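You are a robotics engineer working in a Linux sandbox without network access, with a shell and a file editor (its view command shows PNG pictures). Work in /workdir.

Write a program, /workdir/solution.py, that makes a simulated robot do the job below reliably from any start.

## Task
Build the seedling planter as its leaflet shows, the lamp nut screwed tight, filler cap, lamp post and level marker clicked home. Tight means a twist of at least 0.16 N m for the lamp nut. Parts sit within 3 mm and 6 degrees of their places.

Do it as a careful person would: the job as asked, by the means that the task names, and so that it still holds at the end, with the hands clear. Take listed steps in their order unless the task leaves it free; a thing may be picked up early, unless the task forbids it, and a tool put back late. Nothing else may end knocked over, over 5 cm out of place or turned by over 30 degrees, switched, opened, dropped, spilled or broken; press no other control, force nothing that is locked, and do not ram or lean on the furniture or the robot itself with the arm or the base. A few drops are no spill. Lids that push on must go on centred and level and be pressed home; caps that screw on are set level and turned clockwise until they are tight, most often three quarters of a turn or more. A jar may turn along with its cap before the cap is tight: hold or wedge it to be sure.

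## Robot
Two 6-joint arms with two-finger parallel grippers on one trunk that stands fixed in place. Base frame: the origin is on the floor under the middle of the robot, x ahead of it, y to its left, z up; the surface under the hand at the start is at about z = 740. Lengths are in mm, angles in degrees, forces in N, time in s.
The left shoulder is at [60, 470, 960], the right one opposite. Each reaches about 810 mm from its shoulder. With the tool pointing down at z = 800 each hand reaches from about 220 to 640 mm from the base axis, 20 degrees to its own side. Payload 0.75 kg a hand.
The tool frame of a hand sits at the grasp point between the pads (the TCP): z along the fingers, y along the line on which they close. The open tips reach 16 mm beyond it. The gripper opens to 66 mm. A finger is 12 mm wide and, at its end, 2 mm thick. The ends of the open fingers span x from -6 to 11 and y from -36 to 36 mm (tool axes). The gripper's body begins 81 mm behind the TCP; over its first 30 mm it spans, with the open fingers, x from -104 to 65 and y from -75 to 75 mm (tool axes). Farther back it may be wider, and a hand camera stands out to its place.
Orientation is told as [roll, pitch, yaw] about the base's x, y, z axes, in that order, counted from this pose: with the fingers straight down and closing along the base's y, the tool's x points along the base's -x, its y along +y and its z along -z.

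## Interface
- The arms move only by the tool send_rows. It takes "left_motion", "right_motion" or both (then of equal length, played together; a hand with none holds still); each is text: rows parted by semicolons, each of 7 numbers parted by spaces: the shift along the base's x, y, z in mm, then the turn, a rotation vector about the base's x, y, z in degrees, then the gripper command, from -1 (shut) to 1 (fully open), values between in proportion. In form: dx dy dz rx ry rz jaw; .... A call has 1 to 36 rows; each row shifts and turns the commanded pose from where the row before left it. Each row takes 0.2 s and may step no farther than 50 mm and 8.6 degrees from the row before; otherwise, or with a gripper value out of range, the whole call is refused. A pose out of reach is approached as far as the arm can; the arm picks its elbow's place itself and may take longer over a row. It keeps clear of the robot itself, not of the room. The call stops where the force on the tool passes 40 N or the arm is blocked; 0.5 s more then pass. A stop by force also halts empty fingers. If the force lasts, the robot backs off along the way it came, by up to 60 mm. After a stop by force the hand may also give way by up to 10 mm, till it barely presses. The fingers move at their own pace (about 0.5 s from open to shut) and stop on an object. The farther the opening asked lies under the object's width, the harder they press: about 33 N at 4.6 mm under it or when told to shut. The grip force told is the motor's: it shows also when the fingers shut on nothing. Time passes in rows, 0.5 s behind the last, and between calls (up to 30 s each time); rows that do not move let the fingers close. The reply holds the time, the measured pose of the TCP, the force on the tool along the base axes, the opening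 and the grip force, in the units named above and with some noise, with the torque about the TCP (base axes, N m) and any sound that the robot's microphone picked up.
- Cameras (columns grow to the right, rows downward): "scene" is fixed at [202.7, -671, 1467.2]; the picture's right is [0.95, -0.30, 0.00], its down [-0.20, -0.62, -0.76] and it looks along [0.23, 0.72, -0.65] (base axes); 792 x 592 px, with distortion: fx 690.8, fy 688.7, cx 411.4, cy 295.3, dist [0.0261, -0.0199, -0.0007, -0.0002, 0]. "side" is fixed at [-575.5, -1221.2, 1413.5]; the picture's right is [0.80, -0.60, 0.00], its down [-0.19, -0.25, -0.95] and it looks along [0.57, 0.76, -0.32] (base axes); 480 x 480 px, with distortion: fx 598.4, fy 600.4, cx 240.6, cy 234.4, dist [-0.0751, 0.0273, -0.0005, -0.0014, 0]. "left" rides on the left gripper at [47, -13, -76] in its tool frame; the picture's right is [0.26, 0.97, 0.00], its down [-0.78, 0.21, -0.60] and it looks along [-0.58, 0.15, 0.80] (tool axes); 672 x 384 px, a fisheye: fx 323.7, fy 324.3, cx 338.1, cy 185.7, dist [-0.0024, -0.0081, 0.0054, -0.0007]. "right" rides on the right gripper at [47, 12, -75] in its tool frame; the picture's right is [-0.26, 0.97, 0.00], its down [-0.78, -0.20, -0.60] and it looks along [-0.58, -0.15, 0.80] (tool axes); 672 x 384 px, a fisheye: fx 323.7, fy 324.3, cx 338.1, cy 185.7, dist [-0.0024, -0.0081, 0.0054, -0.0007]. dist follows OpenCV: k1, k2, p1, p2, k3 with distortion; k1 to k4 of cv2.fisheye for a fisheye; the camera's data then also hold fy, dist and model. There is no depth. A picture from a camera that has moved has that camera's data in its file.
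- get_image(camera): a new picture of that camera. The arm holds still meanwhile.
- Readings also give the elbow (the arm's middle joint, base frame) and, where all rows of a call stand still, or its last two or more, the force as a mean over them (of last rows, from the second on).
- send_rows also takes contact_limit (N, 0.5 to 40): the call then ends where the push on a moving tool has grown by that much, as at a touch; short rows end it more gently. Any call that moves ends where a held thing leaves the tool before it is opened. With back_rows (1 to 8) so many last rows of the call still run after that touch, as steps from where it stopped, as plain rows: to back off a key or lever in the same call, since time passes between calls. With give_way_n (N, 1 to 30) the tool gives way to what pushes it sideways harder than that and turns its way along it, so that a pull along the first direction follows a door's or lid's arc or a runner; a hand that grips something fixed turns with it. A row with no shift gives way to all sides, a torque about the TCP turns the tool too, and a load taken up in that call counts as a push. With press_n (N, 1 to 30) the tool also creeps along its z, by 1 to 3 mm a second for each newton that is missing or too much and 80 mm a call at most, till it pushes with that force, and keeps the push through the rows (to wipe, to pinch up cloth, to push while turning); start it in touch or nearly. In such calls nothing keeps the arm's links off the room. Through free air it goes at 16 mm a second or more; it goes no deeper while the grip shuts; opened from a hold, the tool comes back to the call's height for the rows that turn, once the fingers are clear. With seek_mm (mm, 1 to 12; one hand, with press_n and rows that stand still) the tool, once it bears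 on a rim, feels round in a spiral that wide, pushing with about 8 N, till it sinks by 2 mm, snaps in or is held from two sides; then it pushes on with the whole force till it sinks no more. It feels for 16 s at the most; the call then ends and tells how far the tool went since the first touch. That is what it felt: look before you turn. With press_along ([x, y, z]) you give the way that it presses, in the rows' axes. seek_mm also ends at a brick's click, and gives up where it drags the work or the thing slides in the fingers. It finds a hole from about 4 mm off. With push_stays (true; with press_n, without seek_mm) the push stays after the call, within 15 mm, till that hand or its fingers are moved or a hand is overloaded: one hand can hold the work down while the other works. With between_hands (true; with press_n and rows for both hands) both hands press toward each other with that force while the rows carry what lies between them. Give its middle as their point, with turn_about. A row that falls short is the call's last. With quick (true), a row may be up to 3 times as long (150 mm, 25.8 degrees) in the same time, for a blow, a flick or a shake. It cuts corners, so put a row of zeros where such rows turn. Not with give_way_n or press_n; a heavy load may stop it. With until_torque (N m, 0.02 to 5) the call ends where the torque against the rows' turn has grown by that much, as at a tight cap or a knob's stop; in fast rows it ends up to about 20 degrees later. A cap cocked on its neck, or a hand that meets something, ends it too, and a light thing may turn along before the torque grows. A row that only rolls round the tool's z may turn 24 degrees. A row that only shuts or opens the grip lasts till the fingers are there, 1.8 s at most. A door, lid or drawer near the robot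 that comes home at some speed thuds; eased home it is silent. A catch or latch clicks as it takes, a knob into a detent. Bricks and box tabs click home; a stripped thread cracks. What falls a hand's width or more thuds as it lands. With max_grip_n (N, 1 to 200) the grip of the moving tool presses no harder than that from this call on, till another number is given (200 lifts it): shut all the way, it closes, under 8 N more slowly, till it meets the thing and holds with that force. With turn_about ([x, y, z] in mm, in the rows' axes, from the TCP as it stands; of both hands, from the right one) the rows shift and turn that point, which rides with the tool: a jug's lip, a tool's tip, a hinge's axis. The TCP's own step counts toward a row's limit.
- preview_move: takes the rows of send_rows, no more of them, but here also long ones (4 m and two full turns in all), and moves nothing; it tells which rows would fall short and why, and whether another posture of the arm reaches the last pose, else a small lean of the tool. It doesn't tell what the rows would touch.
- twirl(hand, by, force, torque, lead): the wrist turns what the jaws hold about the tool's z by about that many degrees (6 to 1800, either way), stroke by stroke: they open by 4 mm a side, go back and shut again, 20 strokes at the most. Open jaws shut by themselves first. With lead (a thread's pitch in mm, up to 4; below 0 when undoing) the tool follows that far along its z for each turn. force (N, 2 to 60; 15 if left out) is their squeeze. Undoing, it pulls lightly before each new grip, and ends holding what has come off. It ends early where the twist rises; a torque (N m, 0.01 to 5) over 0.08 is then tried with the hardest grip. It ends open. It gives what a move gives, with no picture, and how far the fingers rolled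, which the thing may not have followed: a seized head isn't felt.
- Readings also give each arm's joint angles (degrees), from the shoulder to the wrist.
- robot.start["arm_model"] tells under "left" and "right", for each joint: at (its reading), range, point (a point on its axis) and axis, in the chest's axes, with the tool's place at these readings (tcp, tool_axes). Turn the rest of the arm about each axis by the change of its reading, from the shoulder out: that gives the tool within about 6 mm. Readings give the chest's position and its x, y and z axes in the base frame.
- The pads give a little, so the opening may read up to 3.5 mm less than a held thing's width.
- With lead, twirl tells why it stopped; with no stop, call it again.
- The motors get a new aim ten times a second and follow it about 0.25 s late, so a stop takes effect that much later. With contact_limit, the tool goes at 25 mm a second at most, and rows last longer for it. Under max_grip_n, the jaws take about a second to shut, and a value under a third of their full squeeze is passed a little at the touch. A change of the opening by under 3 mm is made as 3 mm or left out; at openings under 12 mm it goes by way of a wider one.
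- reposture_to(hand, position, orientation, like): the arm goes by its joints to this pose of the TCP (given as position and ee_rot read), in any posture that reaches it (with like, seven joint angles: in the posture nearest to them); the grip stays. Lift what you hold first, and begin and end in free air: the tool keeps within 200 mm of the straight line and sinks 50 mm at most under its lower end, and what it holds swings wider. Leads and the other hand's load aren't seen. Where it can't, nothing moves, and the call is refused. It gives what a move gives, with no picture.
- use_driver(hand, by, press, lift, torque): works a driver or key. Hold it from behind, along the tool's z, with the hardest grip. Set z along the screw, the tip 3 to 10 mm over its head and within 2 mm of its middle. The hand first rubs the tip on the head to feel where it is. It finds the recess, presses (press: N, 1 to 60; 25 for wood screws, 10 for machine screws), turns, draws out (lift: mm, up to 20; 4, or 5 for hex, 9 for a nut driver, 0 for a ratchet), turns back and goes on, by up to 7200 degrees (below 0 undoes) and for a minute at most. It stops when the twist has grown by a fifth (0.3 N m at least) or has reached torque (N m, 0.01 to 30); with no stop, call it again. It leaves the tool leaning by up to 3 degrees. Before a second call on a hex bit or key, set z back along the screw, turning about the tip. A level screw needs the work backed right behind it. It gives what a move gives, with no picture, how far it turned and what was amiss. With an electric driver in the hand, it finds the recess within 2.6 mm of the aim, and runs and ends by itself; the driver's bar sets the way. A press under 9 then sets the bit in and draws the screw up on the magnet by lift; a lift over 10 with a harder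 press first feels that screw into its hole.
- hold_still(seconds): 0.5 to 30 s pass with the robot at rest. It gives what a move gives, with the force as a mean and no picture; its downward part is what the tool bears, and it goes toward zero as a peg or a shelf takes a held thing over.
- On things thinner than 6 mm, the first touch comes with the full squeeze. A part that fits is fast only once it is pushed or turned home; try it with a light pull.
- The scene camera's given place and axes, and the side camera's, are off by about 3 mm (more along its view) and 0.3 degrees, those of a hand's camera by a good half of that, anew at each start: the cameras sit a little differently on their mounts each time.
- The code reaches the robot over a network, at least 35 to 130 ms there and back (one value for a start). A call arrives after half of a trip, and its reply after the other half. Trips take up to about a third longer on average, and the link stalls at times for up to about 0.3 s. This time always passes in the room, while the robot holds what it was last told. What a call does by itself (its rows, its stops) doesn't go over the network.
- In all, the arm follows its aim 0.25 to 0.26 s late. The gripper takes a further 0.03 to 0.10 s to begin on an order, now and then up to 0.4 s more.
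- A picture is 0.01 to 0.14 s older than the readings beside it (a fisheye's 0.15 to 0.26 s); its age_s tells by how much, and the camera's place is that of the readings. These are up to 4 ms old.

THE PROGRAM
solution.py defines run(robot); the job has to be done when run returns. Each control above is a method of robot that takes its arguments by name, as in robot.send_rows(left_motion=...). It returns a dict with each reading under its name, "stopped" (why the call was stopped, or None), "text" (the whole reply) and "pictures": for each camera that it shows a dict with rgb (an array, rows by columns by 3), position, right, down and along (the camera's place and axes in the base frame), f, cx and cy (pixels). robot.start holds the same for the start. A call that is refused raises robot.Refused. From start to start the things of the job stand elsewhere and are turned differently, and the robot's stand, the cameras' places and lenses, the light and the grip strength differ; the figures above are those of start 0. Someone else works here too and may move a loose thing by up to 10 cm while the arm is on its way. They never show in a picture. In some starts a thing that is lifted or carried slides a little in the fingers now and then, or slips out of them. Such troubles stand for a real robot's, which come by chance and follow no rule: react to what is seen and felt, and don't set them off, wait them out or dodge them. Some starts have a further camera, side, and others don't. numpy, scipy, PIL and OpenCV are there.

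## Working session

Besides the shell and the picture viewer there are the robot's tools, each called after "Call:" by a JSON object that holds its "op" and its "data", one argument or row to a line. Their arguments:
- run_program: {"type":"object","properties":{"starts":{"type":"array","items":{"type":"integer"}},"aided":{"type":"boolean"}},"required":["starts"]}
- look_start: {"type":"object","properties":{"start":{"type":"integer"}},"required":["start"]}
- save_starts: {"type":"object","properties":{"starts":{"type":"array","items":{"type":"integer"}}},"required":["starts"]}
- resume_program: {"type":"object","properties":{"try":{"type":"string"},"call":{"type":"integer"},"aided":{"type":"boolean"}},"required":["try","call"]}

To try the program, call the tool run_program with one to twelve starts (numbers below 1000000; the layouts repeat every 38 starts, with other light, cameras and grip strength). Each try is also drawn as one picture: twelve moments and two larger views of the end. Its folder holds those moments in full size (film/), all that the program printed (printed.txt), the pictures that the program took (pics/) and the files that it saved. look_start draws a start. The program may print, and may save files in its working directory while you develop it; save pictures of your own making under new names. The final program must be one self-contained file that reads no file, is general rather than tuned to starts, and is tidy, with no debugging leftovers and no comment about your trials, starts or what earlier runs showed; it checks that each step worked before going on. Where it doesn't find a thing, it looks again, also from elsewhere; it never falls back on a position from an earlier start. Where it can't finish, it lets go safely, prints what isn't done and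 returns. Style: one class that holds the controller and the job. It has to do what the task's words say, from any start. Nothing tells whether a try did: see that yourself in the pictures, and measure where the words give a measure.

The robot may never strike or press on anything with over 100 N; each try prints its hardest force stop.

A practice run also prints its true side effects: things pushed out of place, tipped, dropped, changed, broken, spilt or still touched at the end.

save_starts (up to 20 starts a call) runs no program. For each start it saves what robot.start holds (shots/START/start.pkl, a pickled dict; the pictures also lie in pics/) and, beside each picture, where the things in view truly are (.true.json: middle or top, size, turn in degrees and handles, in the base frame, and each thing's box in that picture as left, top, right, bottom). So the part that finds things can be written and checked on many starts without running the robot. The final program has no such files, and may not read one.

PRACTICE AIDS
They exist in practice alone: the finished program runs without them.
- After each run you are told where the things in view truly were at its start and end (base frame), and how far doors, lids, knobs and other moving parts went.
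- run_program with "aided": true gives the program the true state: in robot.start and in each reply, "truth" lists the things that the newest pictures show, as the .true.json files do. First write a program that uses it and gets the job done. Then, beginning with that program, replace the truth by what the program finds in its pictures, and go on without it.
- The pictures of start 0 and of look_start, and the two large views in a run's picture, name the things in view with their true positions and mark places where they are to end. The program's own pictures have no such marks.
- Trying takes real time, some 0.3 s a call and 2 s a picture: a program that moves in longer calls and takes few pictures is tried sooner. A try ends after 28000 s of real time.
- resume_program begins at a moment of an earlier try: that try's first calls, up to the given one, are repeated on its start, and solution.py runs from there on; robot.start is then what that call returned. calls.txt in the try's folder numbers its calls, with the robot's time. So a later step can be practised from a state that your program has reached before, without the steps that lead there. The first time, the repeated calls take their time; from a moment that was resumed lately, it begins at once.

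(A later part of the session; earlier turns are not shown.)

Call:
{"op": "run_program", "data": {
  "starts": [38,49,55,56,61,62,69,53],
  "aided": true
}}

```text
start 38: the program ran to its end; ended at 649 s after 348 calls; force stops 0; side effects: none; picture: runs/035_start38/film.png
truly, at the start (base frame, mm): planter trough middle [608.0, 130.0, 771.0], turned -80.0 degrees; water pump middle [373.0, 220.0, 765.0], turned -100.0 degrees; level float middle [433.0, 188.0, 782.0], turned -119.0 degrees; planter deck middle [502.0, 387.0, 757.0], turned 0.0 degrees; net pot middle [309.0, 418.0, 760.0], turned -121.0 degrees; seedling plug middle [413.0, 595.0, 770.0], turned -114.0 degrees; grow dome middle [392.0, -276.0, 760.0], turned -123.0 degrees; net pot middle [409.0, 490.0, 760.0], turned -102.0 degrees; seedling plug middle [503.0, 570.0, 770.0], turned -21.0 degrees; grow dome middle [481.0, -271.0, 760.0], turned -57.0 degrees; net pot middle [688.0, 434.0, 760.0], turned -91.0 degrees; seedling plug middle [575.0, 566.0, 770.0], turned -17.0 degrees; grow dome middle [565.0, -283.0, 760.0], turned -75.0 degrees; net pot middle [661.0, 528.0, 760.0], turned -103.0 degrees; seedling plug middle [725.0, 500.0, 770.0], turned 96.0 degrees; grow dome middle [677.0, -260.0, 760.0], turned -84.0 degrees
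truly, at the end (base frame, mm): planter trough middle [370.0, 20.0, 771.0], turned 179.0 degrees; water pump middle [415.0, 9.0, 771.0], turned -2.0 degrees; level float middle [265.0, 11.0, 788.0], turned -103.0 degrees; planter deck middle [370.0, 38.0, 813.0], turned 179.0 degrees; net pot middle [309.0, 418.0, 760.0], turned -121.0 degrees; seedling plug middle [413.0, 595.0, 770.0], turned -114.0 degrees; grow dome middle [392.0, -276.0, 760.0], turned -123.0 degrees; net pot middle [401.0, 567.0, 763.0], turned -100.0 degrees; seedling plug middle [503.0, 570.0, 770.0], turned -21.0 degrees; grow dome middle [481.0, -271.0, 760.0], turned -57.0 degrees; net pot middle [688.0, 434.0, 760.0], turned -91.0 degrees; seedling plug middle [575.0, 566.0, 770.0], turned -17.0 degrees; grow dome middle [565.0, -283.0, 760.0], turned -75.0 degrees; net pot middle [661.0, 528.0, 760.0], turned -103.0 degrees; seedling plug middle [725.0, 500.0, 770.0], turned 96.0 degrees; grow dome middle [677.0, -260.0, 760.0], turned -84.0 degrees
  0.36 -0.03 -0.25 -0.05  0.3 ] tcp [ 0.1 -0.5 -2.8] 
#348  look r !pot[] d=[0. 0. 0. 0. 0. 0.]
Traceback (most recent call last):
  File "/workdir/devrun.py", line 53, in find
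    try: return super().find(t,*a)
                ~~~~~~~~~~~~^^^^^^
  File "/workdir/planter.py", line 1368, in find
    raise Trouble('the %s is not to be found' % thing.name)
planter.Trouble: the pot is not to be found

During handling of the above exception, another exception occurred:

Traceback (most recent call last):
  File "/workdir/devrun.py", line 93, in guard
    try: f()
         ~^^
  File "/workdir/planter.py", line 1813, in build
    self.insist(*steps[0][1:])
    ~~~~~~~~~~~^^^^^^^^^^^^^^^
  File "/workdir/devrun.py", line 66, in insist
    return super().insist(step,*a)
           ~~~~~~~~~~~~~~^^^^^^^^^
  File "/workdir/planter.py", line 1793, in insist
    return step(*arguments)
  File "/workdir/planter.py", line 1727, in fit_in
    thing, way = self.choose(name, how)
                 ~~~~~~~~~~~^^^^^^^^^^^
  File "/workdir/planter.py", line 1695, in choose
    self.find(thing)
    ~~~~~~~~~^^^^^^^
  File "/workdir/devrun.py", line 55, in find
    if 'not to be found' in str(e): raise RuntimeError(str(e))
                                    ^^^^^^^^^^^^^^^^^^^^^^^^^^
RuntimeError: the pot is not to be found
#348 CHECKPOINT end t=649 real 956
trough(371.1,38.6,739.8 y178.8 l0.1); deck(370.4,38.9,795.5 y178.7 l0.4); head(533.0,-213.6,740.0 y-172.4 l0.1); post(688.2,-193.1,739.6 y-0.2 l0.3); pump(415.5,9.8,746.0 y178.7 l0.2); pot(307.5,419.2,739.6 y0.0 l0.1); pot(408.2,486.8,740.0 y0.0 l0.0); pot(660.1,532.5,739.8 y0.0 l0.2); pot(687.7,438.1,739.8 y0.0 l0.2); plug(726.0,504.9,740.5 y0.0 l0.1); plug(574.0,569.8,740.1 y-0.0 l0.1); plug(501.2,574.2,740.1 y-0.0 l0.2); plug(410.3,598.1,740.3 y-0.0 l0.0); dome(679.1,-258.0,739.8 y0.0 l0.0); dome(393.0,-277.5,740.1 y0.0 l0.0); dome(483.0,-271.5,740.5 y-0.0 l0.0); dome(567.4,-282.9,740.4 y-0.0 l0.0); float(265.3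,11.2,746.0 y178.8 l0.2); cap(474.5,6.6,806.2 y178.7 l0.3); nut(445.8,-172.9,739.8 y-0.0 l0.0); marker(265.7,10.9,822.3 y178.7 l0.8)
left off [ 0.51  0.37 -0.25 -0.82  0.76 -1.36] sag [ 0.   -0.01 -0.04 -0.05  0.08  0.  ] shift [-0.83  1.63  0.57] lag [-0.08 -0.14 -0.08 -0.61 -0.31 -0.3   0.17  0.86  0.42  0.07  0.08  0.23]
right off [-0.9   0.49 -0.37  3.14  0.93  0.94] sag [ 0.   -0.03 -0.02 -0.07 -0.2   0.  ] shift [ 3.24 -2.38  2.24] lag [-0.08 -0.16 -0.04 -0.58 -0.3  -0.3   0.12  0.97  0.32  0.05  0.1   0.12]

start 49: the program ran to its end; ended at 1079 s after 608 calls; force stops 0; side effects: none; picture: runs/035_start49/film.png
truly, at the start (base frame, mm): planter trough middle [604.0, 57.0, 771.0], turned -95.0 degrees; water pump middle [376.0, 119.0, 765.0], turned -60.0 degrees; level float middle [444.0, 135.0, 782.0], turned -85.0 degrees; planter deck middle [555.0, 285.0, 757.0], turned 0.0 degrees; net pot middle [412.0, 417.0, 760.0], turned -98.0 degrees; seedling plug middle [325.0, 400.0, 770.0], turned -103.0 degrees; grow dome middle [313.0, -252.0, 760.0], turned -96.0 degrees; net pot middle [503.0, 388.0, 760.0], turned -113.0 degrees; seedling plug middle [442.0, 506.0, 770.0], turned -75.0 degrees; grow dome middle [622.0, -302.0, 760.0], turned -76.0 degrees; net pot middle [601.0, 387.0, 760.0], turned -90.0 degrees; seedling plug middle [520.0, 460.0, 770.0], turned 0.0 degrees; grow dome middle [566.0, -386.0, 760.0], turned -97.0 degrees; net pot middle [662.0, 446.0, 760.0], turned -106.0 degrees; seedling plug middle [600.0, 467.0, 770.0], turned 92.0 degrees; grow dome middle [790.0, -374.0, 760.0], turned -75.0 degrees
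truly, at the end (base frame, mm): planter trough middle [399.0, 12.0, 771.0], turned -180.0 degrees; water pump middle [443.0, 2.0, 771.0], turned 0.0 degrees; level float middle [294.0, -2.0, 788.0], turned -85.0 degrees; planter deck middle [398.0, 31.0, 813.0], turned -180.0 degrees; net pot middle [292.0, 51.0, 794.0], turned -96.0 degrees; seedling plug middle [292.0, 50.0, 806.0], turned -101.0 degrees; grow dome middle [292.0, 50.0, 826.0], turned -96.0 degrees; net pot middle [362.0, 52.0, 794.0], turned -109.0 degrees; seedling plug middle [362.0, 51.0, 806.0], turned -70.0 degrees; grow dome middle [433.0, 53.0, 826.0], turned -92.0 degrees; net pot middle [432.0, 53.0, 794.0], turned -92.0 degrees; seedling plug middle [431.0, 53.0, 806.0], turned -2.0 degrees; grow dome middle [362.0, 52.0, 826.0], turned -96.0 degrees; net pot middle [502.0, 53.0, 794.0], turned -134.0 degrees; seedling plug middle [502.0, 53.0, 806.0], turned 110.0 degrees; grow dome middle [502.0, 53.0, 826.0], turned -15.0 degrees
ed one []
#598    roll to 140 at -50.4 twist -0.03 gap 27.6 z 963.8 stopped in row 7 (right hand): the torque grew by the amount asked; the commanded pose is now the measured one
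#599    roll to -42 at -44.2 twist 0.07 gap 27.6 z 963.8 
   #600 send_rows STOP stopped in row 3 (right hand): the torque grew by the amount asked; the commanded pose is now the measured one []
#600    roll to 140 at -22.7 twist -0.34 gap 27.4 z 963.5 stopped in row 3 (right hand): the torque grew by the amount asked; the commanded pose is now the measured one
#601    roll to -15 at -17.8 twist 0.36 gap 27.3 z 963.6 
#602    roll to -10 at -13.9 twist 0.64 gap 27.4 z 963.6 
#603  grip 46 gap 46.4 F 0.0
#604  grip 46 gap 46.4 F 0.0
#605    drive r 5 mv [ -0.    3.1 -14.4  -0.   11.3   0. ] err [-0.01  0.48 -0.15  0.11  0.27 -1.61] tcp [-0.4 -0.  -3.8] C F[-18.8, -22.3, -9.9] gap 46.4
#606  look r nut[0.98/0.81/50] d=[ 0.3  0.4 -1.  -0.1  0.1  0. ] head[0.90/0.66/128] d=[ 0.3  0.6 -0.1 -1.  -0.3 -0.2]
#606  miss nut [-0.5 -0.1 -0.5 -1.5  0.1  0.4]
The planter is built.
#607    drive r 15 mv [-38.7 -66.5  94.6  -0.3 -29.4  24.5] err [-0.87  0.11  0.21  0.26 -0.03 -2.44] tcp [-0.3 -2.8 -1.6] 
#608    drive l 2 mv [ 0.1  1.3 -0.2 -0.5 -0.1  0.3] err [-0.12  0.15  0.15  0.26 -0.1  -0.3 ] tcp [-0.2  0.5 -1.3] 
#608 CHECKPOINT end t=1079 real 2021
trough(397.9,24.8,740.0 y-179.7 l0.1); deck(398.5,24.7,795.5 y-179.8 l0.1); head(397.5,-53.7,921.4 y179.6 l1.7); post(398.3,-53.9,766.1 y180.0 l0.3); pump(443.0,-2.6,746.3 y-179.9 l0.5); pot(293.2,46.3,774.7 y-179.8 l1.5); pot(503.2,46.9,774.4 y-179.8 l0.6); pot(433.3,47.2,774.6 y-179.8 l0.7); pot(363.2,46.6,774.6 y-179.8 l1.4); plug(363.1,46.4,776.0 y-179.8 l0.4); plug(292.9,45.8,775.8 y-179.8 l1.2); plug(432.9,46.8,775.9 y-179.8 l1.4); plug(503.5,47.0,776.0 y-179.8 l0.6); dome(432.7,46.9,806.3 y-179.8 l0.6); dome(292.4,45.2,806.5 y-179.8 l1.1); dome(362.0,46.2,806.3 y-179.8 l1.1); dome(502.6,47.1,806.3 y-179.8 l1.2); float(293.0,-5.5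,746.7 y-179.7 l0.4); cap(503.4,-4.8,806.5 y-179.8 l0.4); nut(398.0,-53.0,943.2 y180.0 l0.3); marker(294.1,-6.4,822.3 y-179.8 l1.1)
left off [ 0.15  0.21 -0.08 -1.57  0.22 -1.51] sag [ 0.   -0.   -0.05  0.01  0.07  0.  ] shift [ 2.66 -1.06  0.85] lag [-0.08 -0.14 -0.08 -0.75 -0.32 -0.3   0.16  1.08  0.18  0.07  0.16  0.13]
right off [-0.34  0.68 -0.51 -0.37  1.03  0.94] sag [ 0.   -0.03 -0.05  0.18  0.03  0.  ] shift [-3.77 -2.88  0.47] lag [-0.08 -0.16 -0.06 -0.63 -0.3  -0.3   0.14  1.19  0.33  0.11  0.12  0.15]

start 55: the program ran to its end; ended at 1691 s after 1119 calls; force stops 67, the hardest at 44 N; side effects: none; picture: runs/035_start55/film.png
truly, at the start (base frame, mm): planter trough middle [545.0, 48.0, 771.0], turned -90.0 degrees; water pump middle [371.0, 60.0, 765.0], turned -76.0 degrees; level float middle [421.0, 125.0, 782.0], turned -57.0 degrees; planter deck middle [508.0, 275.0, 757.0], turned -1.0 degrees; net pot middle [391.0, 431.0, 760.0], turned -104.0 degrees; seedling plug middle [316.0, 359.0, 770.0], turned -124.0 degrees; grow dome middle [353.0, -300.0, 760.0], turned -122.0 degrees; net pot middle [501.0, 391.0, 760.0], turned -90.0 degrees; seedling plug middle [523.0, 503.0, 770.0], turned -9.0 degrees; grow dome middle [478.0, -407.0, 760.0], turned -69.0 degrees; net pot middle [562.0, 395.0, 760.0], turned -110.0 degrees; seedling plug middle [455.0, 498.0, 770.0], turned -13.0 degrees; grow dome middle [581.0, -399.0, 760.0], turned -96.0 degrees; net pot middle [694.0, 398.0, 760.0], turned -96.0 degrees; seedling plug middle [783.0, 349.0, 770.0], turned 82.0 degrees; grow dome middle [760.0, -247.0, 760.0], turned -54.0 degrees
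truly, at the end (base frame, mm): planter trough middle [329.0, 2.0, 771.0], turned -7.0 degrees; water pump middle [259.0, -219.0, 765.0], turned -15.0 degrees; level float middle [338.0, -138.0, 782.0], turned -46.0 degrees; planter deck middle [328.0, -16.0, 813.0], turned -8.0 degrees; net pot middle [391.0, 431.0, 760.0], turned -104.0 degrees; seedling plug middle [316.0, 359.0, 770.0], turned -124.0 degrees; grow dome middle [353.0, -300.0, 760.0], turned -122.0 degrees; net pot middle [501.0, 391.0, 760.0], turned -90.0 degrees; seedling plug middle [523.0, 503.0, 770.0], turned -9.0 degrees; grow dome middle [478.0, -407.0, 760.0], turned -69.0 degrees; net pot middle [562.0, 395.0, 760.0], turned -110.0 degrees; seedling plug middle [455.0, 498.0, 770.0], turned -13.0 degrees; grow dome middle [581.0, -399.0, 760.0], turned -96.0 degrees; net pot middle [694.0, 398.0, 760.0], turned -96.0 degrees; seedling plug middle [783.0, 349.0, 770.0], turned 82.0 degrees; grow dome middle [760.0, -247.0, 760.0], turned -54.0 degrees
5  4.1  0.2] err [ 0.02 -0.21  0.88 -0.24 -0.33  0.04] tcp [-0.5 -1.6 -2.6] 
#1112  look r marker[0.81/0.62/21] d=[-0.2  0.1  0.3  1.3  1.3 -0. ] deck[0.95/0.93/100] d=[-0.1 -0.1  0.   0.   0.  -0. ]
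Trouble: the marker sits badly in the fingers.
Not done: fit the marker, fit the cap, fit the pot, fit the pot, fit the pot, fit the pot, fit the plug, fit the plug, fit the plug, fit the plug, fit the dome, fit the dome, fit the dome, fit the dome, fit the post, fit the head, fit the nut, tighten the nut.
#1112 SET DOWN marker (262.0,-120.0,740.0 y30.0 l0.0)
#1113    drive r 17 mv [  8.5 -30.1  76.1   0.3 -42.3 -76.3] err [ 0.14  0.4  -0.66  0.11  0.33  0.07] tcp [ 0.1  2.7 -0.5] 
#1114  look r marker[] d=[ 0.1 -0.3 -0.3  0.   0.   0. ]
#1115    drive r 4 mv [-0.1  2.5  0.7  0.  -3.3 -0.2] err [-0.19  0.17 -0.38  0.19  0.64 -0.28] tcp [ 0.7 -0.4  0.2] C F[1.6, 1.7, 8.7] gap 15.1
#1116  grip 33 gap 31.3 F 0.1
#1117    drive r 5 mv [-0.1 -5.8 -0.7 -0.6  6.4  0.5] err [-0.02 -0.53  0.51  0.09 -0.03 -0.08] tcp [-1.1 -1.6  1.8] C F[-0.8, -1.3, -8.6] gap 33.1
#1118    drive r 13 mv [-46.3 -48.3  20.4  -2.6  25.9 -59.8] err [-0.36 -0.27 -0.32  0.27  0.03 -0.39] tcp [ 1.3 -0.3  2.7] 
#1119    drive l 2 mv [-0.   1.6 -1.2 -0.2 -0.3 -0. ] err [-0.43  1.86  1.03  0.3  -0.37 -0.25] tcp [ -3.1  -0.  -12.4] 
#1119 CHECKPOINT end t=1691 real 2690
trough(331.9,-17.2,740.1 y-7.3 l0.5); deck(331.3,-17.1,795.6 y-7.8 l0.3); head(538.5,-309.2,739.9 y178.6 l0.1); post(690.4,-298.8,739.2 y-1.9 l0.4); pump(262.1,-220.8,740.0 y-15.7 l0.3); pot(396.9,431.8,739.8 y-0.0 l0.2); pot(506.1,391.4,739.7 y0.0 l0.3); pot(568.7,395.1,739.9 y-0.0 l0.2); pot(701.2,396.4,740.0 y-0.0 l0.0); plug(320.9,362.4,740.2 y0.0 l0.3); plug(528.9,505.4,740.1 y0.0 l0.0); plug(460.2,501.0,740.6 y-0.0 l0.0); plug(794.0,347.4,740.0 y-0.0 l0.0); dome(355.6,-304.6,740.8 y0.0 l0.2); dome(586.1,-405.8,739.8 y-0.0 l0.0); dome(768.4,-250.7,740.1 y-0.0 l0.0); dome(483.8,-416.0,740.0 y0.0 l0.0); float(341.3,-140.2,740.0 y-11.2 l0.2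); cap(261.5,479.0,739.9 y15.1 l0.0); nut(485.9,-277.3,740.0 y-0.0 l0.1); marker(262.6,-120.5,740.0 y30.0 l0.0)
left off [ 0.34  0.6  -0.51 -1.09 -1.83 -0.03] sag [ 0.   -0.02 -0.05  0.1   0.07  0.  ] shift [-4.48  0.52  1.23] lag [-0.08 -0.14 -0.07 -0.78 -0.18 -0.3   0.16  1.84  0.33  0.1   0.26  0.24]
right off [ 0.18  0.17  0.17 -1.09 -0.76 -0.24] sag [ 0.    0.01 -0.11  0.1  -0.28  0.  ] shift [-0.6  -0.54  0.89] lag [-0.08 -0.16 -0.03 -0.52 -0.27 -0.3   0.15  1.11  0.24  0.09  0.08  0.09]

start 56: the program ran to its end; ended at 1108 s after 617 calls; force stops 0; side effects: none; picture: runs/035_start56/film.png
truly, at the start (base frame, mm): planter trough middle [577.0, 53.0, 771.0], turned -90.0 degrees; water pump middle [357.0, 106.0, 765.0], turned -59.0 degrees; level float middle [441.0, 138.0, 782.0], turned -82.0 degrees; planter deck middle [534.0, 297.0, 757.0], turned 3.0 degrees; net pot middle [409.0, 435.0, 760.0], turned -91.0 degrees; seedling plug middle [329.0, 433.0, 770.0], turned -94.0 degrees; grow dome middle [436.0, -373.0, 760.0], turned -69.0 degrees; net pot middle [491.0, 417.0, 760.0], turned -109.0 degrees; seedling plug middle [509.0, 488.0, 770.0], turned -49.0 degrees; grow dome middle [521.0, -383.0, 760.0], turned -79.0 degrees; net pot middle [585.0, 432.0, 760.0], turned -116.0 degrees; seedling plug middle [589.0, 504.0, 770.0], turned 11.0 degrees; grow dome middle [610.0, -373.0, 760.0], turned -85.0 degrees; net pot middle [682.0, 406.0, 760.0], turned -76.0 degrees; seedling plug middle [739.0, 395.0, 770.0], turned 93.0 degrees; grow dome middle [726.0, -236.0, 760.0], turned -77.0 degrees
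truly, at the end (base frame, mm): planter trough middle [402.0, 11.0, 771.0], turned -178.0 degrees; water pump middle [447.0, 3.0, 771.0], turned 2.0 degrees; level float middle [297.0, -4.0, 788.0], turned -79.0 degrees; planter deck middle [400.0, 30.0, 813.0], turned -178.0 degrees; net pot middle [294.0, 48.0, 794.0], turned -89.0 degrees; seedling plug middle [294.0, 48.0, 806.0], turned -92.0 degrees; grow dome middle [294.0, 47.0, 826.0], turned -66.0 degrees; net pot middle [364.0, 50.0, 794.0], turned -104.0 degrees; seedling plug middle [364.0, 50.0, 806.0], turned -41.0 degrees; grow dome middle [365.0, 50.0, 826.0], turned -78.0 degrees; net pot middle [434.0, 52.0, 794.0], turned -115.0 degrees; seedling plug middle [434.0, 52.0, 806.0], turned 11.0 degrees; grow dome middle [433.0, 52.0, 826.0], turned -84.0 degrees; net pot middle [504.0, 57.0, 794.0], turned -71.0 degrees; seedling plug middle [505.0, 57.0, 806.0], turned 54.0 degrees; grow dome middle [504.0, 56.0, 826.0], turned -70.0 degrees
 -147.6 twist -0.06 gap 45.4 z 964.1 
#606  miss nut [ -0.2   0.  178.8   0.1  -0.1   0. ]
#607  look r nut[1.00/0.77/55] d=[-0.1 -0.  -0.8 -0.2 -0.1 -0. ] head[0.88/0.51/56] d=[ 0.1 -0.1 -0.  -0.   0.  -0. ]
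#608  grip 0 gap 28.5 F 21.8
   #609 send_rows STOP stopped in row 5 (right hand): the torque grew by the amount asked; the commanded pose is now the measured one []
#609    roll to 140 at -65.2 twist -0.16 gap 27.9 z 964.0 stopped in row 5 (right hand): the torque grew by the amount asked; the commanded pose is now the measured one
#610    roll to -57 at -59.3 twist 0.34 gap 27.9 z 963.9 
#611    roll to -51 at -53.2 twist 0.38 gap 27.9 z 963.9 
#612  grip 46 gap 46.0 F 0.2
#613  grip 46 gap 46.0 F 0.0
#614    drive r 5 mv [ -0.    4.5 -17.2  -0.   12.6   0. ] err [-0.04 -0.14  0.9   0.04 -0.47 -0.38] tcp [ 0.1 -0.4 -3.2] C F[-16.4, -19.9, -8.9] gap 46.0
#615  look r nut[1.00/0.89/32] d=[ 0.4  0.5 -0.8 -0.   0.1  0. ] head[0.97/0.92/84] d=[ 0.1  0.5  0.  -0.9 -0.1 -0.5]
#615  miss nut [-0.4  0.1 -0.5 -1.7 -0.1  0.7]
The planter is built.
#616    drive r 17 mv [-37.8 -68.8  99.2  -0.3 -31.6  62.7] err [-0.21 -0.19  0.56  0.22 -0.72 -0.76] tcp [-0.2 -0.2 -2.1] 
#617    drive l 1 mv [-0.3  1.4 -0.5 -0.1  0.1 -0.1] err [-0.09  0.64 -0.   -0.04 -0.14 -0.21] tcp [ 0.7 -0.7 -2.6] 
#617 CHECKPOINT end t=1108 real 2015
trough(401.7,24.6,740.0 y-178.1 l0.2); deck(401.2,24.5,795.8 y-178.4 l0.1); head(404.4,-54.4,921.4 y-179.3 l1.4); post(404.1,-53.7,766.0 y-178.5 l0.3); pump(447.4,-1.5,746.1 y-178.5 l0.5); pot(295.7,43.1,775.3 y-178.4 l0.7); pot(505.1,48.7,774.3 y-178.4 l0.5); pot(435.3,47.4,774.8 y-178.4 l1.6); pot(366.0,45.5,775.0 y-178.4 l0.6); plug(295.4,43.1,776.4 y-178.4 l0.6); plug(364.8,45.1,776.2 y-178.4 l1.4); plug(505.4,49.8,776.2 y-178.4 l0.6); plug(435.9,47.3,776.2 y-178.4 l1.1); dome(295.1,43.0,806.9 y-178.4 l1.4); dome(364.9,44.9,806.6 y-178.4 l1.5); dome(434.7,46.8,806.4 y-178.4 l1.1); dome(504.8,50.2,806.4 y-178.4 l0.5); float(297.3,-8.2,746.2 y-178.1 l0.5); cap(507.1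,-2.6,806.6 y-178.4 l0.2); nut(404.8,-54.0,943.2 y-178.5 l0.4); marker(297.2,-7.8,822.7 y-178.4 l0.8)
left off [ 0.23  0.47 -0.58 -1.95 -0.05 -1.51] sag [ 0.   -0.02 -0.03  0.08  0.03  0.  ] shift [0.74 0.07 0.52] lag [-0.08 -0.15 -0.08 -0.82 -0.32 -0.3   0.12  1.07  0.42  0.08  0.17  0.12]
right off [-0.49  0.55 -0.22  0.23  0.03  1.86] sag [ 0.   -0.02 -0.02 -0.02  0.16  0.  ] shift [-3.48 -3.16  0.77] lag [-0.08 -0.15 -0.07 -0.61 -0.3  -0.3   0.15  1.22  0.3   0.08  0.09  0.16]

start 61: the program ran to its end; ended at 992 s after 562 calls; force stops 0; side effects: none; picture: runs/035_start61/film.png
truly, at the start (base frame, mm): planter trough middle [608.0, 51.0, 771.0], turned -97.0 degrees; water pump middle [469.0, 199.0, 765.0], turned -89.0 degrees; level float middle [404.0, 109.0, 782.0], turned -102.0 degrees; planter deck middle [632.0, 301.0, 757.0], turned 0.0 degrees; net pot middle [391.0, 340.0, 760.0], turned -59.0 degrees; seedling plug middle [314.0, 392.0, 770.0], turned -99.0 degrees; grow dome middle [425.0, -419.0, 760.0], turned -115.0 degrees; net pot middle [498.0, 401.0, 760.0], turned -105.0 degrees; seedling plug middle [411.0, 459.0, 770.0], turned -30.0 degrees; grow dome middle [526.0, -398.0, 760.0], turned -100.0 degrees; net pot middle [598.0, 432.0, 760.0], turned -96.0 degrees; seedling plug middle [553.0, 520.0, 770.0], turned -9.0 degrees; grow dome middle [603.0, -356.0, 760.0], turned -92.0 degrees; net pot middle [696.0, 405.0, 760.0], turned -109.0 degrees; seedling plug middle [795.0, 470.0, 770.0], turned 61.0 degrees; grow dome middle [741.0, -300.0, 760.0], turned -103.0 degrees
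truly, at the end (base frame, mm): planter trough middle [389.0, -5.0, 771.0], turned -179.0 degrees; water pump middle [434.0, -15.0, 771.0], turned 1.0 degrees; level float middle [284.0, -18.0, 788.0], turned -95.0 degrees; planter deck middle [389.0, 13.0, 813.0], turned -179.0 degrees; net pot middle [284.0, 34.0, 794.0], turned -54.0 degrees; seedling plug middle [284.0, 34.0, 806.0], turned -97.0 degrees; grow dome middle [284.0, 34.0, 826.0], turned -114.0 degrees; net pot middle [354.0, 34.0, 794.0], turned -104.0 degrees; seedling plug middle [354.0, 35.0, 806.0], turned -31.0 degrees; grow dome middle [355.0, 34.0, 826.0], turned -104.0 degrees; net pot middle [423.0, 37.0, 794.0], turned -92.0 degrees; seedling plug middle [423.0, 37.0, 806.0], turned -5.0 degrees; grow dome middle [424.0, 38.0, 826.0], turned -92.0 degrees; net pot middle [495.0, 38.0, 794.0], turned -124.0 degrees; seedling plug middle [495.0, 38.0, 806.0], turned -31.0 degrees; grow dome middle [495.0, 39.0, 826.0], turned -11.0 degrees
[-0.1  0.1  0.2 -0.1 -0.3  0. ] err [ 0.01 -0.14  0.28  0.03 -0.35  0.14] tcp [-0.   0.3 -0.2] 
#550  grip 0 gap 28.2 F 32.5
   #552 send_rows STOP stopped in row 5 (right hand): the torque grew by the amount asked; the commanded pose is now the measured one []
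#552    roll to 140 at -69.5 twist -0.18 gap 27.9 z 964.3 stopped in row 5 (right hand): the torque grew by the amount asked; the commanded pose is now the measured one
#553    roll to -61 at -63.8 twist 0.25 gap 27.5 z 964.3 
#554    roll to -56 at -58.1 twist 0.28 gap 27.5 z 964.2 
#555    roll to -50 at -52.7 twist 0.31 gap 27.5 z 964.2 
#556    roll to -45 at -47.3 twist 0.38 gap 27.5 z 964.2 
#557  grip 46 gap 46.2 F 0.1
#558  grip 46 gap 46.2 F 0.1
#559    drive r 5 mv [ -0.    0.8 -10.   -0.    9.2   0. ] err [-0.04  0.32  0.24  0.23 -0.14 -1.05] tcp [-0.3  0.4 -4.1] C F[-13.4, -17.9, -7.2] gap 46.2
#560  look r nut[1.00/0.90/45] d=[ 0.2  0.5 -1.3 -0.1  0.1 -0.1] head[0.97/0.88/79] d=[-0.2  0.4  0.1 -0.9  0.1 -0.6]
#560  miss nut [-0.5  0.  -0.5 -1.5 -0.3  0.4]
The planter is built.
#561    drive r 17 mv [-38.4 -59.1  80.8  -0.6 -22.1  59.6] err [-0.44  0.08  0.09  0.5  -0.59 -1.81] tcp [ 1.7  0.3 -0.8] 
#562    drive l 2 mv [ 0.   1.7 -0.5 -0.1 -0.2  0.1] err [0.09 0.54 0.19 0.07 0.06 0.05] tcp [-0.7  0.8 -3.1] 
#562 CHECKPOINT end t=992 real 1892
trough(392.8,11.6,740.1 y-178.8 l0.1); deck(393.3,11.6,796.1 y-179.1 l0.3); head(394.8,-67.2,921.8 y-179.4 l1.4); post(394.4,-66.9,766.7 y-179.0 l0.3); pump(438.5,-15.7,746.2 y-178.7 l0.2); pot(288.3,31.7,775.9 y-179.1 l0.7); pot(358.1,32.8,775.3 y-179.1 l1.3); pot(428.1,34.0,774.8 y-179.1 l1.1); pot(497.0,34.9,774.2 y-179.1 l0.5); plug(358.3,33.2,776.7 y-179.1 l1.2); plug(287.7,31.5,777.0 y-179.1 l0.8); plug(497.6,35.7,775.9 y-179.1 l1.1); plug(428.1,33.7,776.3 y-179.1 l1.3); dome(288.4,32.0,807.5 y-179.1 l1.7); dome(358.6,32.7,807.0 y-179.1 l0.6); dome(427.6,35.2,806.7 y-179.1 l1.2); dome(498.6,35.6,806.2 y-179.1 l1.5); float(287.9,-21.1,746.5 y-178.8 l0.4); cap(498.8,-16.8,806.6 y-179.1 l0.5); nut(395.3,-66.7,943.6 y-179.0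 l0.3); marker(289.5,-19.5,823.4 y-179.1 l1.3)
left off [ 0.38  0.38  0.1  -1.8  -1.61  1.62] sag [ 0.    0.   -0.03 -0.14  0.08  0.  ] shift [1.49 3.09 2.94] lag [-0.08 -0.15 -0.06 -0.54 -0.22 -0.3   0.11  1.28  0.49  0.11  0.19  0.23]
right off [ 0.1   0.34  0.44 -0.99 -1.03 -0.68] sag [ 0.    0.01 -0.07  0.01  0.28  0.  ] shift [ 1.01 -0.53  3.59] lag [-0.08 -0.15 -0.07 -0.59 -0.24 -0.3   0.15  1.04  0.17  0.1   0.16  0.11]

start 62: the program ran to its end; ended at 1109 s after 628 calls; force stops 0; side effects: none; picture: runs/035_start62/film.png
truly, at the start (base frame, mm): planter trough middle [600.0, 52.0, 771.0], turned -87.0 degrees; water pump middle [429.0, 131.0, 765.0], turned -103.0 degrees; level float middle [411.0, 79.0, 782.0], turned -91.0 degrees; planter deck middle [613.0, 291.0, 757.0], turned 0.0 degrees; net pot middle [424.0, 340.0, 760.0], turned -117.0 degrees; seedling plug middle [319.0, 363.0, 770.0], turned -76.0 degrees; grow dome middle [405.0, -396.0, 760.0], turned -99.0 degrees; net pot middle [489.0, 421.0, 760.0], turned -85.0 degrees; seedling plug middle [425.0, 499.0, 770.0], turned -57.0 degrees; grow dome middle [514.0, -397.0, 760.0], turned -63.0 degrees; net pot middle [573.0, 445.0, 760.0], turned -67.0 degrees; seedling plug middle [489.0, 482.0, 770.0], turned 41.0 degrees; grow dome middle [610.0, -355.0, 760.0], turned -87.0 degrees; net pot middle [675.0, 408.0, 760.0], turned -114.0 degrees; seedling plug middle [791.0, 386.0, 770.0], turned 45.0 degrees; grow dome middle [774.0, -298.0, 760.0], turned -89.0 degrees
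truly, at the end (base frame, mm): planter trough middle [399.0, 5.0, 771.0], turned -179.0 degrees; water pump middle [443.0, -4.0, 771.0], turned 1.0 degrees; level float middle [293.0, -8.0, 788.0], turned -89.0 degrees; planter deck middle [399.0, 23.0, 813.0], turned -179.0 degrees; net pot middle [293.0, 44.0, 794.0], turned -120.0 degrees; seedling plug middle [292.0, 44.0, 806.0], turned -80.0 degrees; grow dome middle [293.0, 44.0, 826.0], turned -98.0 degrees; net pot middle [363.0, 44.0, 794.0], turned -83.0 degrees; seedling plug middle [363.0, 44.0, 806.0], turned -56.0 degrees; grow dome middle [363.0, 44.0, 826.0], turned -60.0 degrees; net pot middle [433.0, 47.0, 794.0], turned -66.0 degrees; seedling plug middle [433.0, 47.0, 806.0], turned 44.0 degrees; grow dome middle [433.0, 46.0, 826.0], turned -89.0 degrees; net pot middle [504.0, 46.0, 794.0], turned -158.0 degrees; seedling plug middle [504.0, 46.0, 806.0], turned -46.0 degrees; grow dome middle [504.0, 47.0, 826.0], turned 2.0 degrees
.  179.2  -0.   -0.1   0. ]
#617  look r nut[0.88/0.66/55] d=[-0.  -0.2 -0.8 -0.  -0.1 -0. ] head[0.88/0.54/60] d=[ 0.3 -0.1  0.  -0.   0.  -0. ]
#618  grip 0 gap 28.6 F 28.7
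   #619 send_rows STOP stopped in row 5 (right hand): the torque grew by the amount asked; the commanded pose is now the measured one []
#619    roll to 140 at -64.6 twist -0.17 gap 28.4 z 965.2 stopped in row 5 (right hand): the torque grew by the amount asked; the commanded pose is now the measured one
#620    roll to -57 at -58.8 twist 0.27 gap 28.4 z 965.1 
#621    roll to -51 at -53.3 twist 0.31 gap 28.4 z 965.2 
#622    roll to -45 at -48.0 twist 0.36 gap 28.4 z 965.3 
#623  grip 46 gap 46.4 F 0.0
#624  grip 46 gap 46.4 F 0.1
#625    drive r 5 mv [  0.    2.4 -13.    0.   10.6  -0. ] err [ 0.01  0.39  0.25  0.04 -0.35 -1.01] tcp [ 0.4  0.9 -4.9] C F[-12.6, -14.8, -5.9] gap 46.4
#626  look r nut[1.00/0.88/40] d=[ 0.6  0.3 -1.3 -0.1  0.1 -0.1] head[0.97/0.92/79] d=[ 0.2  0.2  0.1 -1.   0.  -0.8]
#626  miss nut [-0.5  0.1 -0.5 -1.5 -0.2  0.7]
The planter is built.
#627    drive r 17 mv [-39.2 -63.8  90.3   0.2 -27.3  60.9] err [-0.03 -0.13  0.43  0.21 -0.69 -0.92] tcp [ 0.2  0.6 -1.6] 
#628    drive l 2 mv [-0.1  1.5 -0.4  0.1  0.  -0.1] err [-0.09  0.57  0.37  0.05 -0.06 -0.13] tcp [-1.3  0.1 -4.3] 
#628 CHECKPOINT end t=1110 real 1992
trough(393.9,22.5,740.2 y-178.4 l0.1); deck(393.6,22.4,795.9 y-178.5 l0.1); head(395.9,-55.7,921.8 y-179.7 l1.7); post(396.0,-56.0,766.5 y-179.0 l0.3); pump(439.4,-3.4,746.5 y-178.3 l0.6); pot(427.8,45.2,774.8 y-178.5 l0.5); pot(358.0,43.9,774.8 y-178.5 l0.5); pot(498.5,46.8,774.7 y-178.5 l0.9); pot(288.6,42.0,775.1 y-178.5 l0.5); plug(287.4,42.1,776.3 y-178.5 l1.4); plug(358.0,44.1,776.2 y-178.5 l0.9); plug(427.9,45.3,776.4 y-178.5 l0.4); plug(498.5,46.9,776.3 y-178.5 l1.1); dome(287.1,41.5,806.7 y-178.5 l1.0); dome(357.9,43.2,806.5 y-178.5 l0.6); dome(427.4,45.7,806.6 y-178.5 l0.8); dome(498.3,47.2,806.4 y-178.5 l0.4); float(289.8,-10.3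,746.4 y-178.4 l0.1); cap(499.2,-5.0,806.7 y-178.5 l0.5); nut(396.3,-55.2,943.6 y-179.0 l0.2); marker(290.2,-10.4,822.7 y-178.5 l1.1)
left off [-0.32  0.46  0.18  1.62  1.15  0.84] sag [ 0.   -0.02 -0.04 -0.07 -0.12  0.  ] shift [-0.03 -0.73  2.13] lag [-0.08 -0.15 -0.07 -0.84 -0.32 -0.3   0.11  1.18  0.45  0.08  0.2   0.16]
right off [ 0.5   0.29  0.22 -1.49 -0.97 -1.84] sag [ 0.   -0.02 -0.04  0.02 -0.13  0.  ] shift [-5.61  0.02  2.43] lag [-0.08 -0.15 -0.07 -0.61 -0.31 -0.3   0.11  1.18  0.17  0.08  0.11  0.17]

start 69: the program ran to its end; ended at 1188 s after 661 calls; force stops 0; side effects: none; picture: runs/035_start69/film.png
truly, at the start (base frame, mm): planter trough middle [584.0, 47.0, 771.0], turned -101.0 degrees; water pump middle [376.0, 102.0, 765.0], turned -105.0 degrees; level float middle [441.0, 74.0, 782.0], turned -111.0 degrees; planter deck middle [552.0, 291.0, 757.0], turned 2.0 degrees; net pot middle [409.0, 423.0, 760.0], turned -68.0 degrees; seedling plug middle [343.0, 402.0, 770.0], turned -69.0 degrees; grow dome middle [448.0, -361.0, 760.0], turned -81.0 degrees; net pot middle [487.0, 394.0, 760.0], turned -85.0 degrees; seedling plug middle [505.0, 454.0, 770.0], turned -13.0 degrees; grow dome middle [518.0, -393.0, 760.0], turned -99.0 degrees; net pot middle [550.0, 398.0, 760.0], turned -98.0 degrees; seedling plug middle [535.0, 507.0, 770.0], turned -3.0 degrees; grow dome middle [594.0, -387.0, 760.0], turned -85.0 degrees; net pot middle [770.0, 348.0, 760.0], turned -68.0 degrees; seedling plug middle [797.0, 462.0, 770.0], turned 91.0 degrees; grow dome middle [767.0, -266.0, 760.0], turned -121.0 degrees
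truly, at the end (base frame, mm): planter trough middle [391.0, 12.0, 771.0], turned -177.0 degrees; water pump middle [437.0, 4.0, 771.0], turned 3.0 degrees; level float middle [287.0, -4.0, 788.0], turned -107.0 degrees; planter deck middle [390.0, 30.0, 813.0], turned -177.0 degrees; net pot middle [284.0, 45.0, 794.0], turned -71.0 degrees; seedling plug middle [284.0, 44.0, 806.0], turned -69.0 degrees; grow dome middle [284.0, 45.0, 826.0], turned -80.0 degrees; net pot middle [353.0, 49.0, 794.0], turned -78.0 degrees; seedling plug middle [353.0, 49.0, 806.0], turned -8.0 degrees; grow dome middle [353.0, 49.0, 826.0], turned -97.0 degrees; net pot middle [423.0, 53.0, 794.0], turned -95.0 degrees; seedling plug middle [422.0, 53.0, 806.0], turned -2.0 degrees; grow dome middle [423.0, 53.0, 826.0], turned -86.0 degrees; net pot middle [493.0, 57.0, 794.0], turned -173.0 degrees; seedling plug middle [492.0, 57.0, 806.0], turned -4.0 degrees; grow dome middle [493.0, 57.0, 826.0], turned -61.0 degrees
3/55] d=[-0.3  0.5 -0.9 -0.1 -0.2 -0. ] head[0.91/0.61/56] d=[-0.1  0.2  0.  -0.   0.  -0. ]
#650  grip 0 gap 28.8 F 32.9
   #651 send_rows STOP stopped in row 5 (right hand): the torque grew by the amount asked; the commanded pose is now the measured one []
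#651    roll to 140 at -64.1 twist -0.15 gap 27.7 z 963.6 stopped in row 5 (right hand): the torque grew by the amount asked; the commanded pose is now the measured one
#652    roll to -56 at -58.0 twist 0.15 gap 27.5 z 963.6 
#653    roll to -50 at -52.0 twist 0.24 gap 27.4 z 963.6 
#654    roll to -44 at -46.2 twist 0.28 gap 27.3 z 963.6 
#655    roll to -38 at -40.8 twist 0.32 gap 27.3 z 963.5 
#656  grip 46 gap 46.2 F 0.0
#657  grip 46 gap 46.2 F 0.1
#658    drive r 5 mv [ -0.    4.3 -16.8  -0.   12.4   0.1] err [ 0.01 -0.15  0.91 -0.04 -0.58 -0.91] tcp [ 0.   0.  -3.1] C F[-17.4, -21.4, -9.5] gap 46.2
#659  look r nut[0.98/0.84/41] d=[ 0.2  0.  -0.2 -0.   0.2  0.1] head[1.00/0.89/80] d=[ 0.1  0.1  0.1 -0.7  0.1 -0.5]
#659  miss nut [-0.5  0.3 -0.3 -1.7 -0.2  0.7]
The planter is built.
#660    drive r 16 mv [-38.4 -67.3  97.7  -0.3 -31.1  52.7] err [-0.62 -0.03  0.28  0.31 -0.86 -1.59] tcp [ 2.  -1.1 -1.4] 
#661    drive l 2 mv [-0.1  1.7 -0.5 -0.1 -0.1  0.3] err [ 0.08  0.37  0.38 -0.04  0.01 -0.12] tcp [-1.6  0.6 -3.4] 
#661 CHECKPOINT end t=1188 real 2144
trough(395.8,25.2,740.1 y-177.0 l0.1); deck(395.7,24.6,795.9 y-177.0 l0.1); head(399.9,-53.3,921.5 y-178.0 l1.7); post(400.0,-53.0,766.2 y-177.3 l0.1); pump(442.4,-0.5,746.2 y-177.0 l0.4); pot(429.6,48.2,774.9 y-177.0 l1.3); pot(499.9,51.9,774.9 y-177.0 l1.0); pot(359.2,45.0,775.1 y-177.0 l1.0); pot(290.0,41.6,775.0 y-177.0 l1.2); plug(290.3,41.2,776.6 y-177.0 l0.2); plug(359.5,43.9,776.3 y-177.0 l0.9); plug(499.2,52.4,776.2 y-177.0 l0.8); plug(429.6,47.6,776.1 y-177.0 l0.9); dome(499.0,51.8,806.4 y-177.0 l0.1); dome(289.9,40.9,806.9 y-177.0 l1.1); dome(359.4,45.4,806.7 y-177.0 l1.8); dome(429.1,47.8,806.5 y-177.0 l0.7); float(292.5,-9.7,746.2 y-177.0 l0.3); cap(502.2,-0.0,806.7 y-177.0 l0.1); nut(400.3,-52.9,943.6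 y-177.3 l0.0); marker(292.5,-9.6,823.1 y-177.0 l1.1)
left off [ 0.32  0.43 -0.24 -2.2  -0.49 -3.04] sag [ 0.   -0.02 -0.01 -0.13 -0.14  0.  ] shift [6.43 0.13 1.37] lag [-0.08 -0.15 -0.08 -0.39 -0.28 -0.3   0.15  1.1   0.5   0.09  0.11  0.16]
right off [ 0.06  0.51 -0.44 -1.46 -2.43  0.66] sag [ 0.   -0.01 -0.09 -0.02  0.22  0.  ] shift [-8.72 -2.29  0.34] lag [-0.08 -0.15 -0.05 -0.92 -0.23 -0.3   0.12  1.04  0.29  0.11  0.09  0.16]

start 53: the program ran to its end; ended at 1044 s after 607 calls; force stops 0; side effects: none; picture: runs/035_start53/film.png
truly, at the start (base frame, mm): planter trough middle [594.0, 30.0, 771.0], turned -87.0 degrees; water pump middle [349.0, 102.0, 765.0], turned -63.0 degrees; level float middle [414.0, 68.0, 782.0], turned -115.0 degrees; planter deck middle [476.0, 294.0, 757.0], turned -4.0 degrees; net pot middle [373.0, 410.0, 760.0], turned -82.0 degrees; seedling plug middle [390.0, 489.0, 770.0], turned -67.0 degrees; grow dome middle [424.0, -368.0, 760.0], turned -94.0 degrees; net pot middle [501.0, 404.0, 760.0], turned -85.0 degrees; seedling plug middle [507.0, 465.0, 770.0], turned -40.0 degrees; grow dome middle [521.0, -398.0, 760.0], turned -119.0 degrees; net pot middle [678.0, 290.0, 760.0], turned -87.0 degrees; seedling plug middle [584.0, 510.0, 770.0], turned -18.0 degrees; grow dome middle [610.0, -362.0, 760.0], turned -88.0 degrees; net pot middle [670.0, 407.0, 760.0], turned -85.0 degrees; seedling plug middle [773.0, 405.0, 770.0], turned 32.0 degrees; grow dome middle [777.0, -300.0, 760.0], turned -66.0 degrees
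truly, at the end (base frame, mm): planter trough middle [398.0, 6.0, 771.0], turned -180.0 degrees; level float middle [293.0, -5.0, 788.0], turned -115.0 degrees; planter deck middle [398.0, 25.0, 813.0], turned -180.0 degrees; net pot middle [293.0, 47.0, 794.0], turned -75.0 degrees; seedling plug middle [293.0, 47.0, 806.0], turned -60.0 degrees; grow dome middle [293.0, 47.0, 826.0], turned -94.0 degrees; net pot middle [362.0, 47.0, 794.0], turned -83.0 degrees; seedling plug middle [362.0, 48.0, 806.0], turned -37.0 degrees; grow dome middle [362.0, 48.0, 826.0], turned -120.0 degrees; net pot middle [502.0, 47.0, 794.0], turned -103.0 degrees; seedling plug middle [432.0, 48.0, 806.0], turned -22.0 degrees; grow dome middle [432.0, 47.0, 826.0], turned -89.0 degrees; net pot middle [432.0, 48.0, 794.0], turned -134.0 degrees; seedling plug middle [503.0, 47.0, 806.0], turned 32.0 degrees; grow dome middle [503.0, 47.0, 826.0], turned -7.0 degrees; grow lamp middle [399.0, 1.0, 931.0], turned 180.0 degrees
148.2 twist -0.04 gap 46.0 z 964.9 
#596  miss nut [ -0.2   0.  178.9  -0.   -0.1   0. ]
#597  look r nut[0.75/0.45/56] d=[-0.1 -0.1 -0.6  0.1 -0.1  0. ] head[0.93/0.57/62] d=[ 0.5 -0.3 -0.5 -0.9 -0.  -0.4]
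#598  grip 0 gap 27.6 F 33.2
   #599 send_rows STOP stopped in row 5 (right hand): the torque grew by the amount asked; the commanded pose is now the measured one []
#599    roll to 140 at -70.7 twist -0.25 gap 27.6 z 964.6 stopped in row 5 (right hand): the torque grew by the amount asked; the commanded pose is now the measured one
#600    roll to -63 at -65.8 twist 0.31 gap 27.4 z 964.3 
#601    roll to -58 at -60.8 twist 0.34 gap 27.4 z 964.3 
#602  grip 46 gap 45.4 F 0.0
#603  grip 46 gap 45.4 F 0.1
#604    drive r 5 mv [  0.    2.7 -13.7   0.   10.9  -0. ] err [-0.    0.42  0.06 -0.04 -0.14 -1.52] tcp [ 0.6  0.4 -4.3] C F[-17.3, -21.5, -9.8] gap 45.4
#605  look r nut[0.96/0.87/49] d=[ 0.4  0.5 -1.  -0.1 -0.  -0.2] head[1.00/0.93/103] d=[-0.3  0.4  0.4 -0.2 -0.3 -0. ]
#605  miss nut [-0.1  0.3  0.1 -1.2 -0.1 -0. ]
The planter is built.
#606    drive r 19 mv [-38.9 -66.1  93.2   0.  -28.   76.6] err [ 0.02 -0.15  0.57  0.27 -0.88 -1.74] tcp [ 0.   1.1 -2.4] 
#607    drive l 2 mv [-0.2  1.6 -0.7  0.   0.1  0.1] err [ 0.06  0.41  0.58  0.04 -0.18 -0.11] tcp [-1.9  0.8 -4.6] 
#607 CHECKPOINT end t=1044 real 1932
trough(398.2,25.2,739.9 y-179.4 l0.0); deck(398.1,25.7,795.6 y-179.9 l0.5); head(399.0,-52.9,921.4 y-180.0 l1.5); post(398.9,-53.6,766.3 y180.0 l0.4); pump(443.4,-2.0,746.0 y-179.5 l0.5); pot(292.6,48.1,774.9 y-179.9 l0.2); pot(433.5,47.9,774.4 y-179.9 l0.8); pot(363.1,48.1,774.5 y-179.9 l0.2); pot(502.1,48.0,773.7 y-179.9 l0.7); plug(293.4,47.7,776.4 y-179.9 l0.4); plug(502.6,48.5,775.8 y-179.9 l0.6); plug(362.8,48.5,776.1 y-179.9 l0.7); plug(433.2,47.6,776.2 y-179.9 l0.7); dome(293.2,47.5,806.6 y-179.9 l1.3); dome(432.6,48.0,806.6 y-179.9 l0.4); dome(362.0,49.1,807.1 y-179.9 l1.2); dome(502.8,47.4,806.1 y-179.9 l0.9); float(293.2,-5.3,746.1 y-179.4 l0.0); cap(503.1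,-4.2,806.0 y-179.9 l0.3); nut(399.2,-52.6,943.8 y180.0 l0.4); marker(293.4,-4.5,822.2 y-179.9 l0.5)
left off [ 0.82  0.47 -0.46 -1.69  0.77  1.19] sag [ 0.   -0.02 -0.03  0.18  0.07  0.  ] shift [-1.99  2.09  0.63] lag [-0.08 -0.16 -0.07 -0.46 -0.35 -0.3   0.12  1.17  0.35  0.05  0.1   0.08]
right off [-0.57 -0.19  0.57  2.24 -0.45 -3.33] sag [ 0.    0.   -0.05 -0.   -0.04  0.  ] shift [ 2.13 -1.67  0.73] lag [-0.08 -0.16 -0.06 -0.6  -0.35 -0.3   0.12  1.2   0.27  0.08  0.14  0.09]
```

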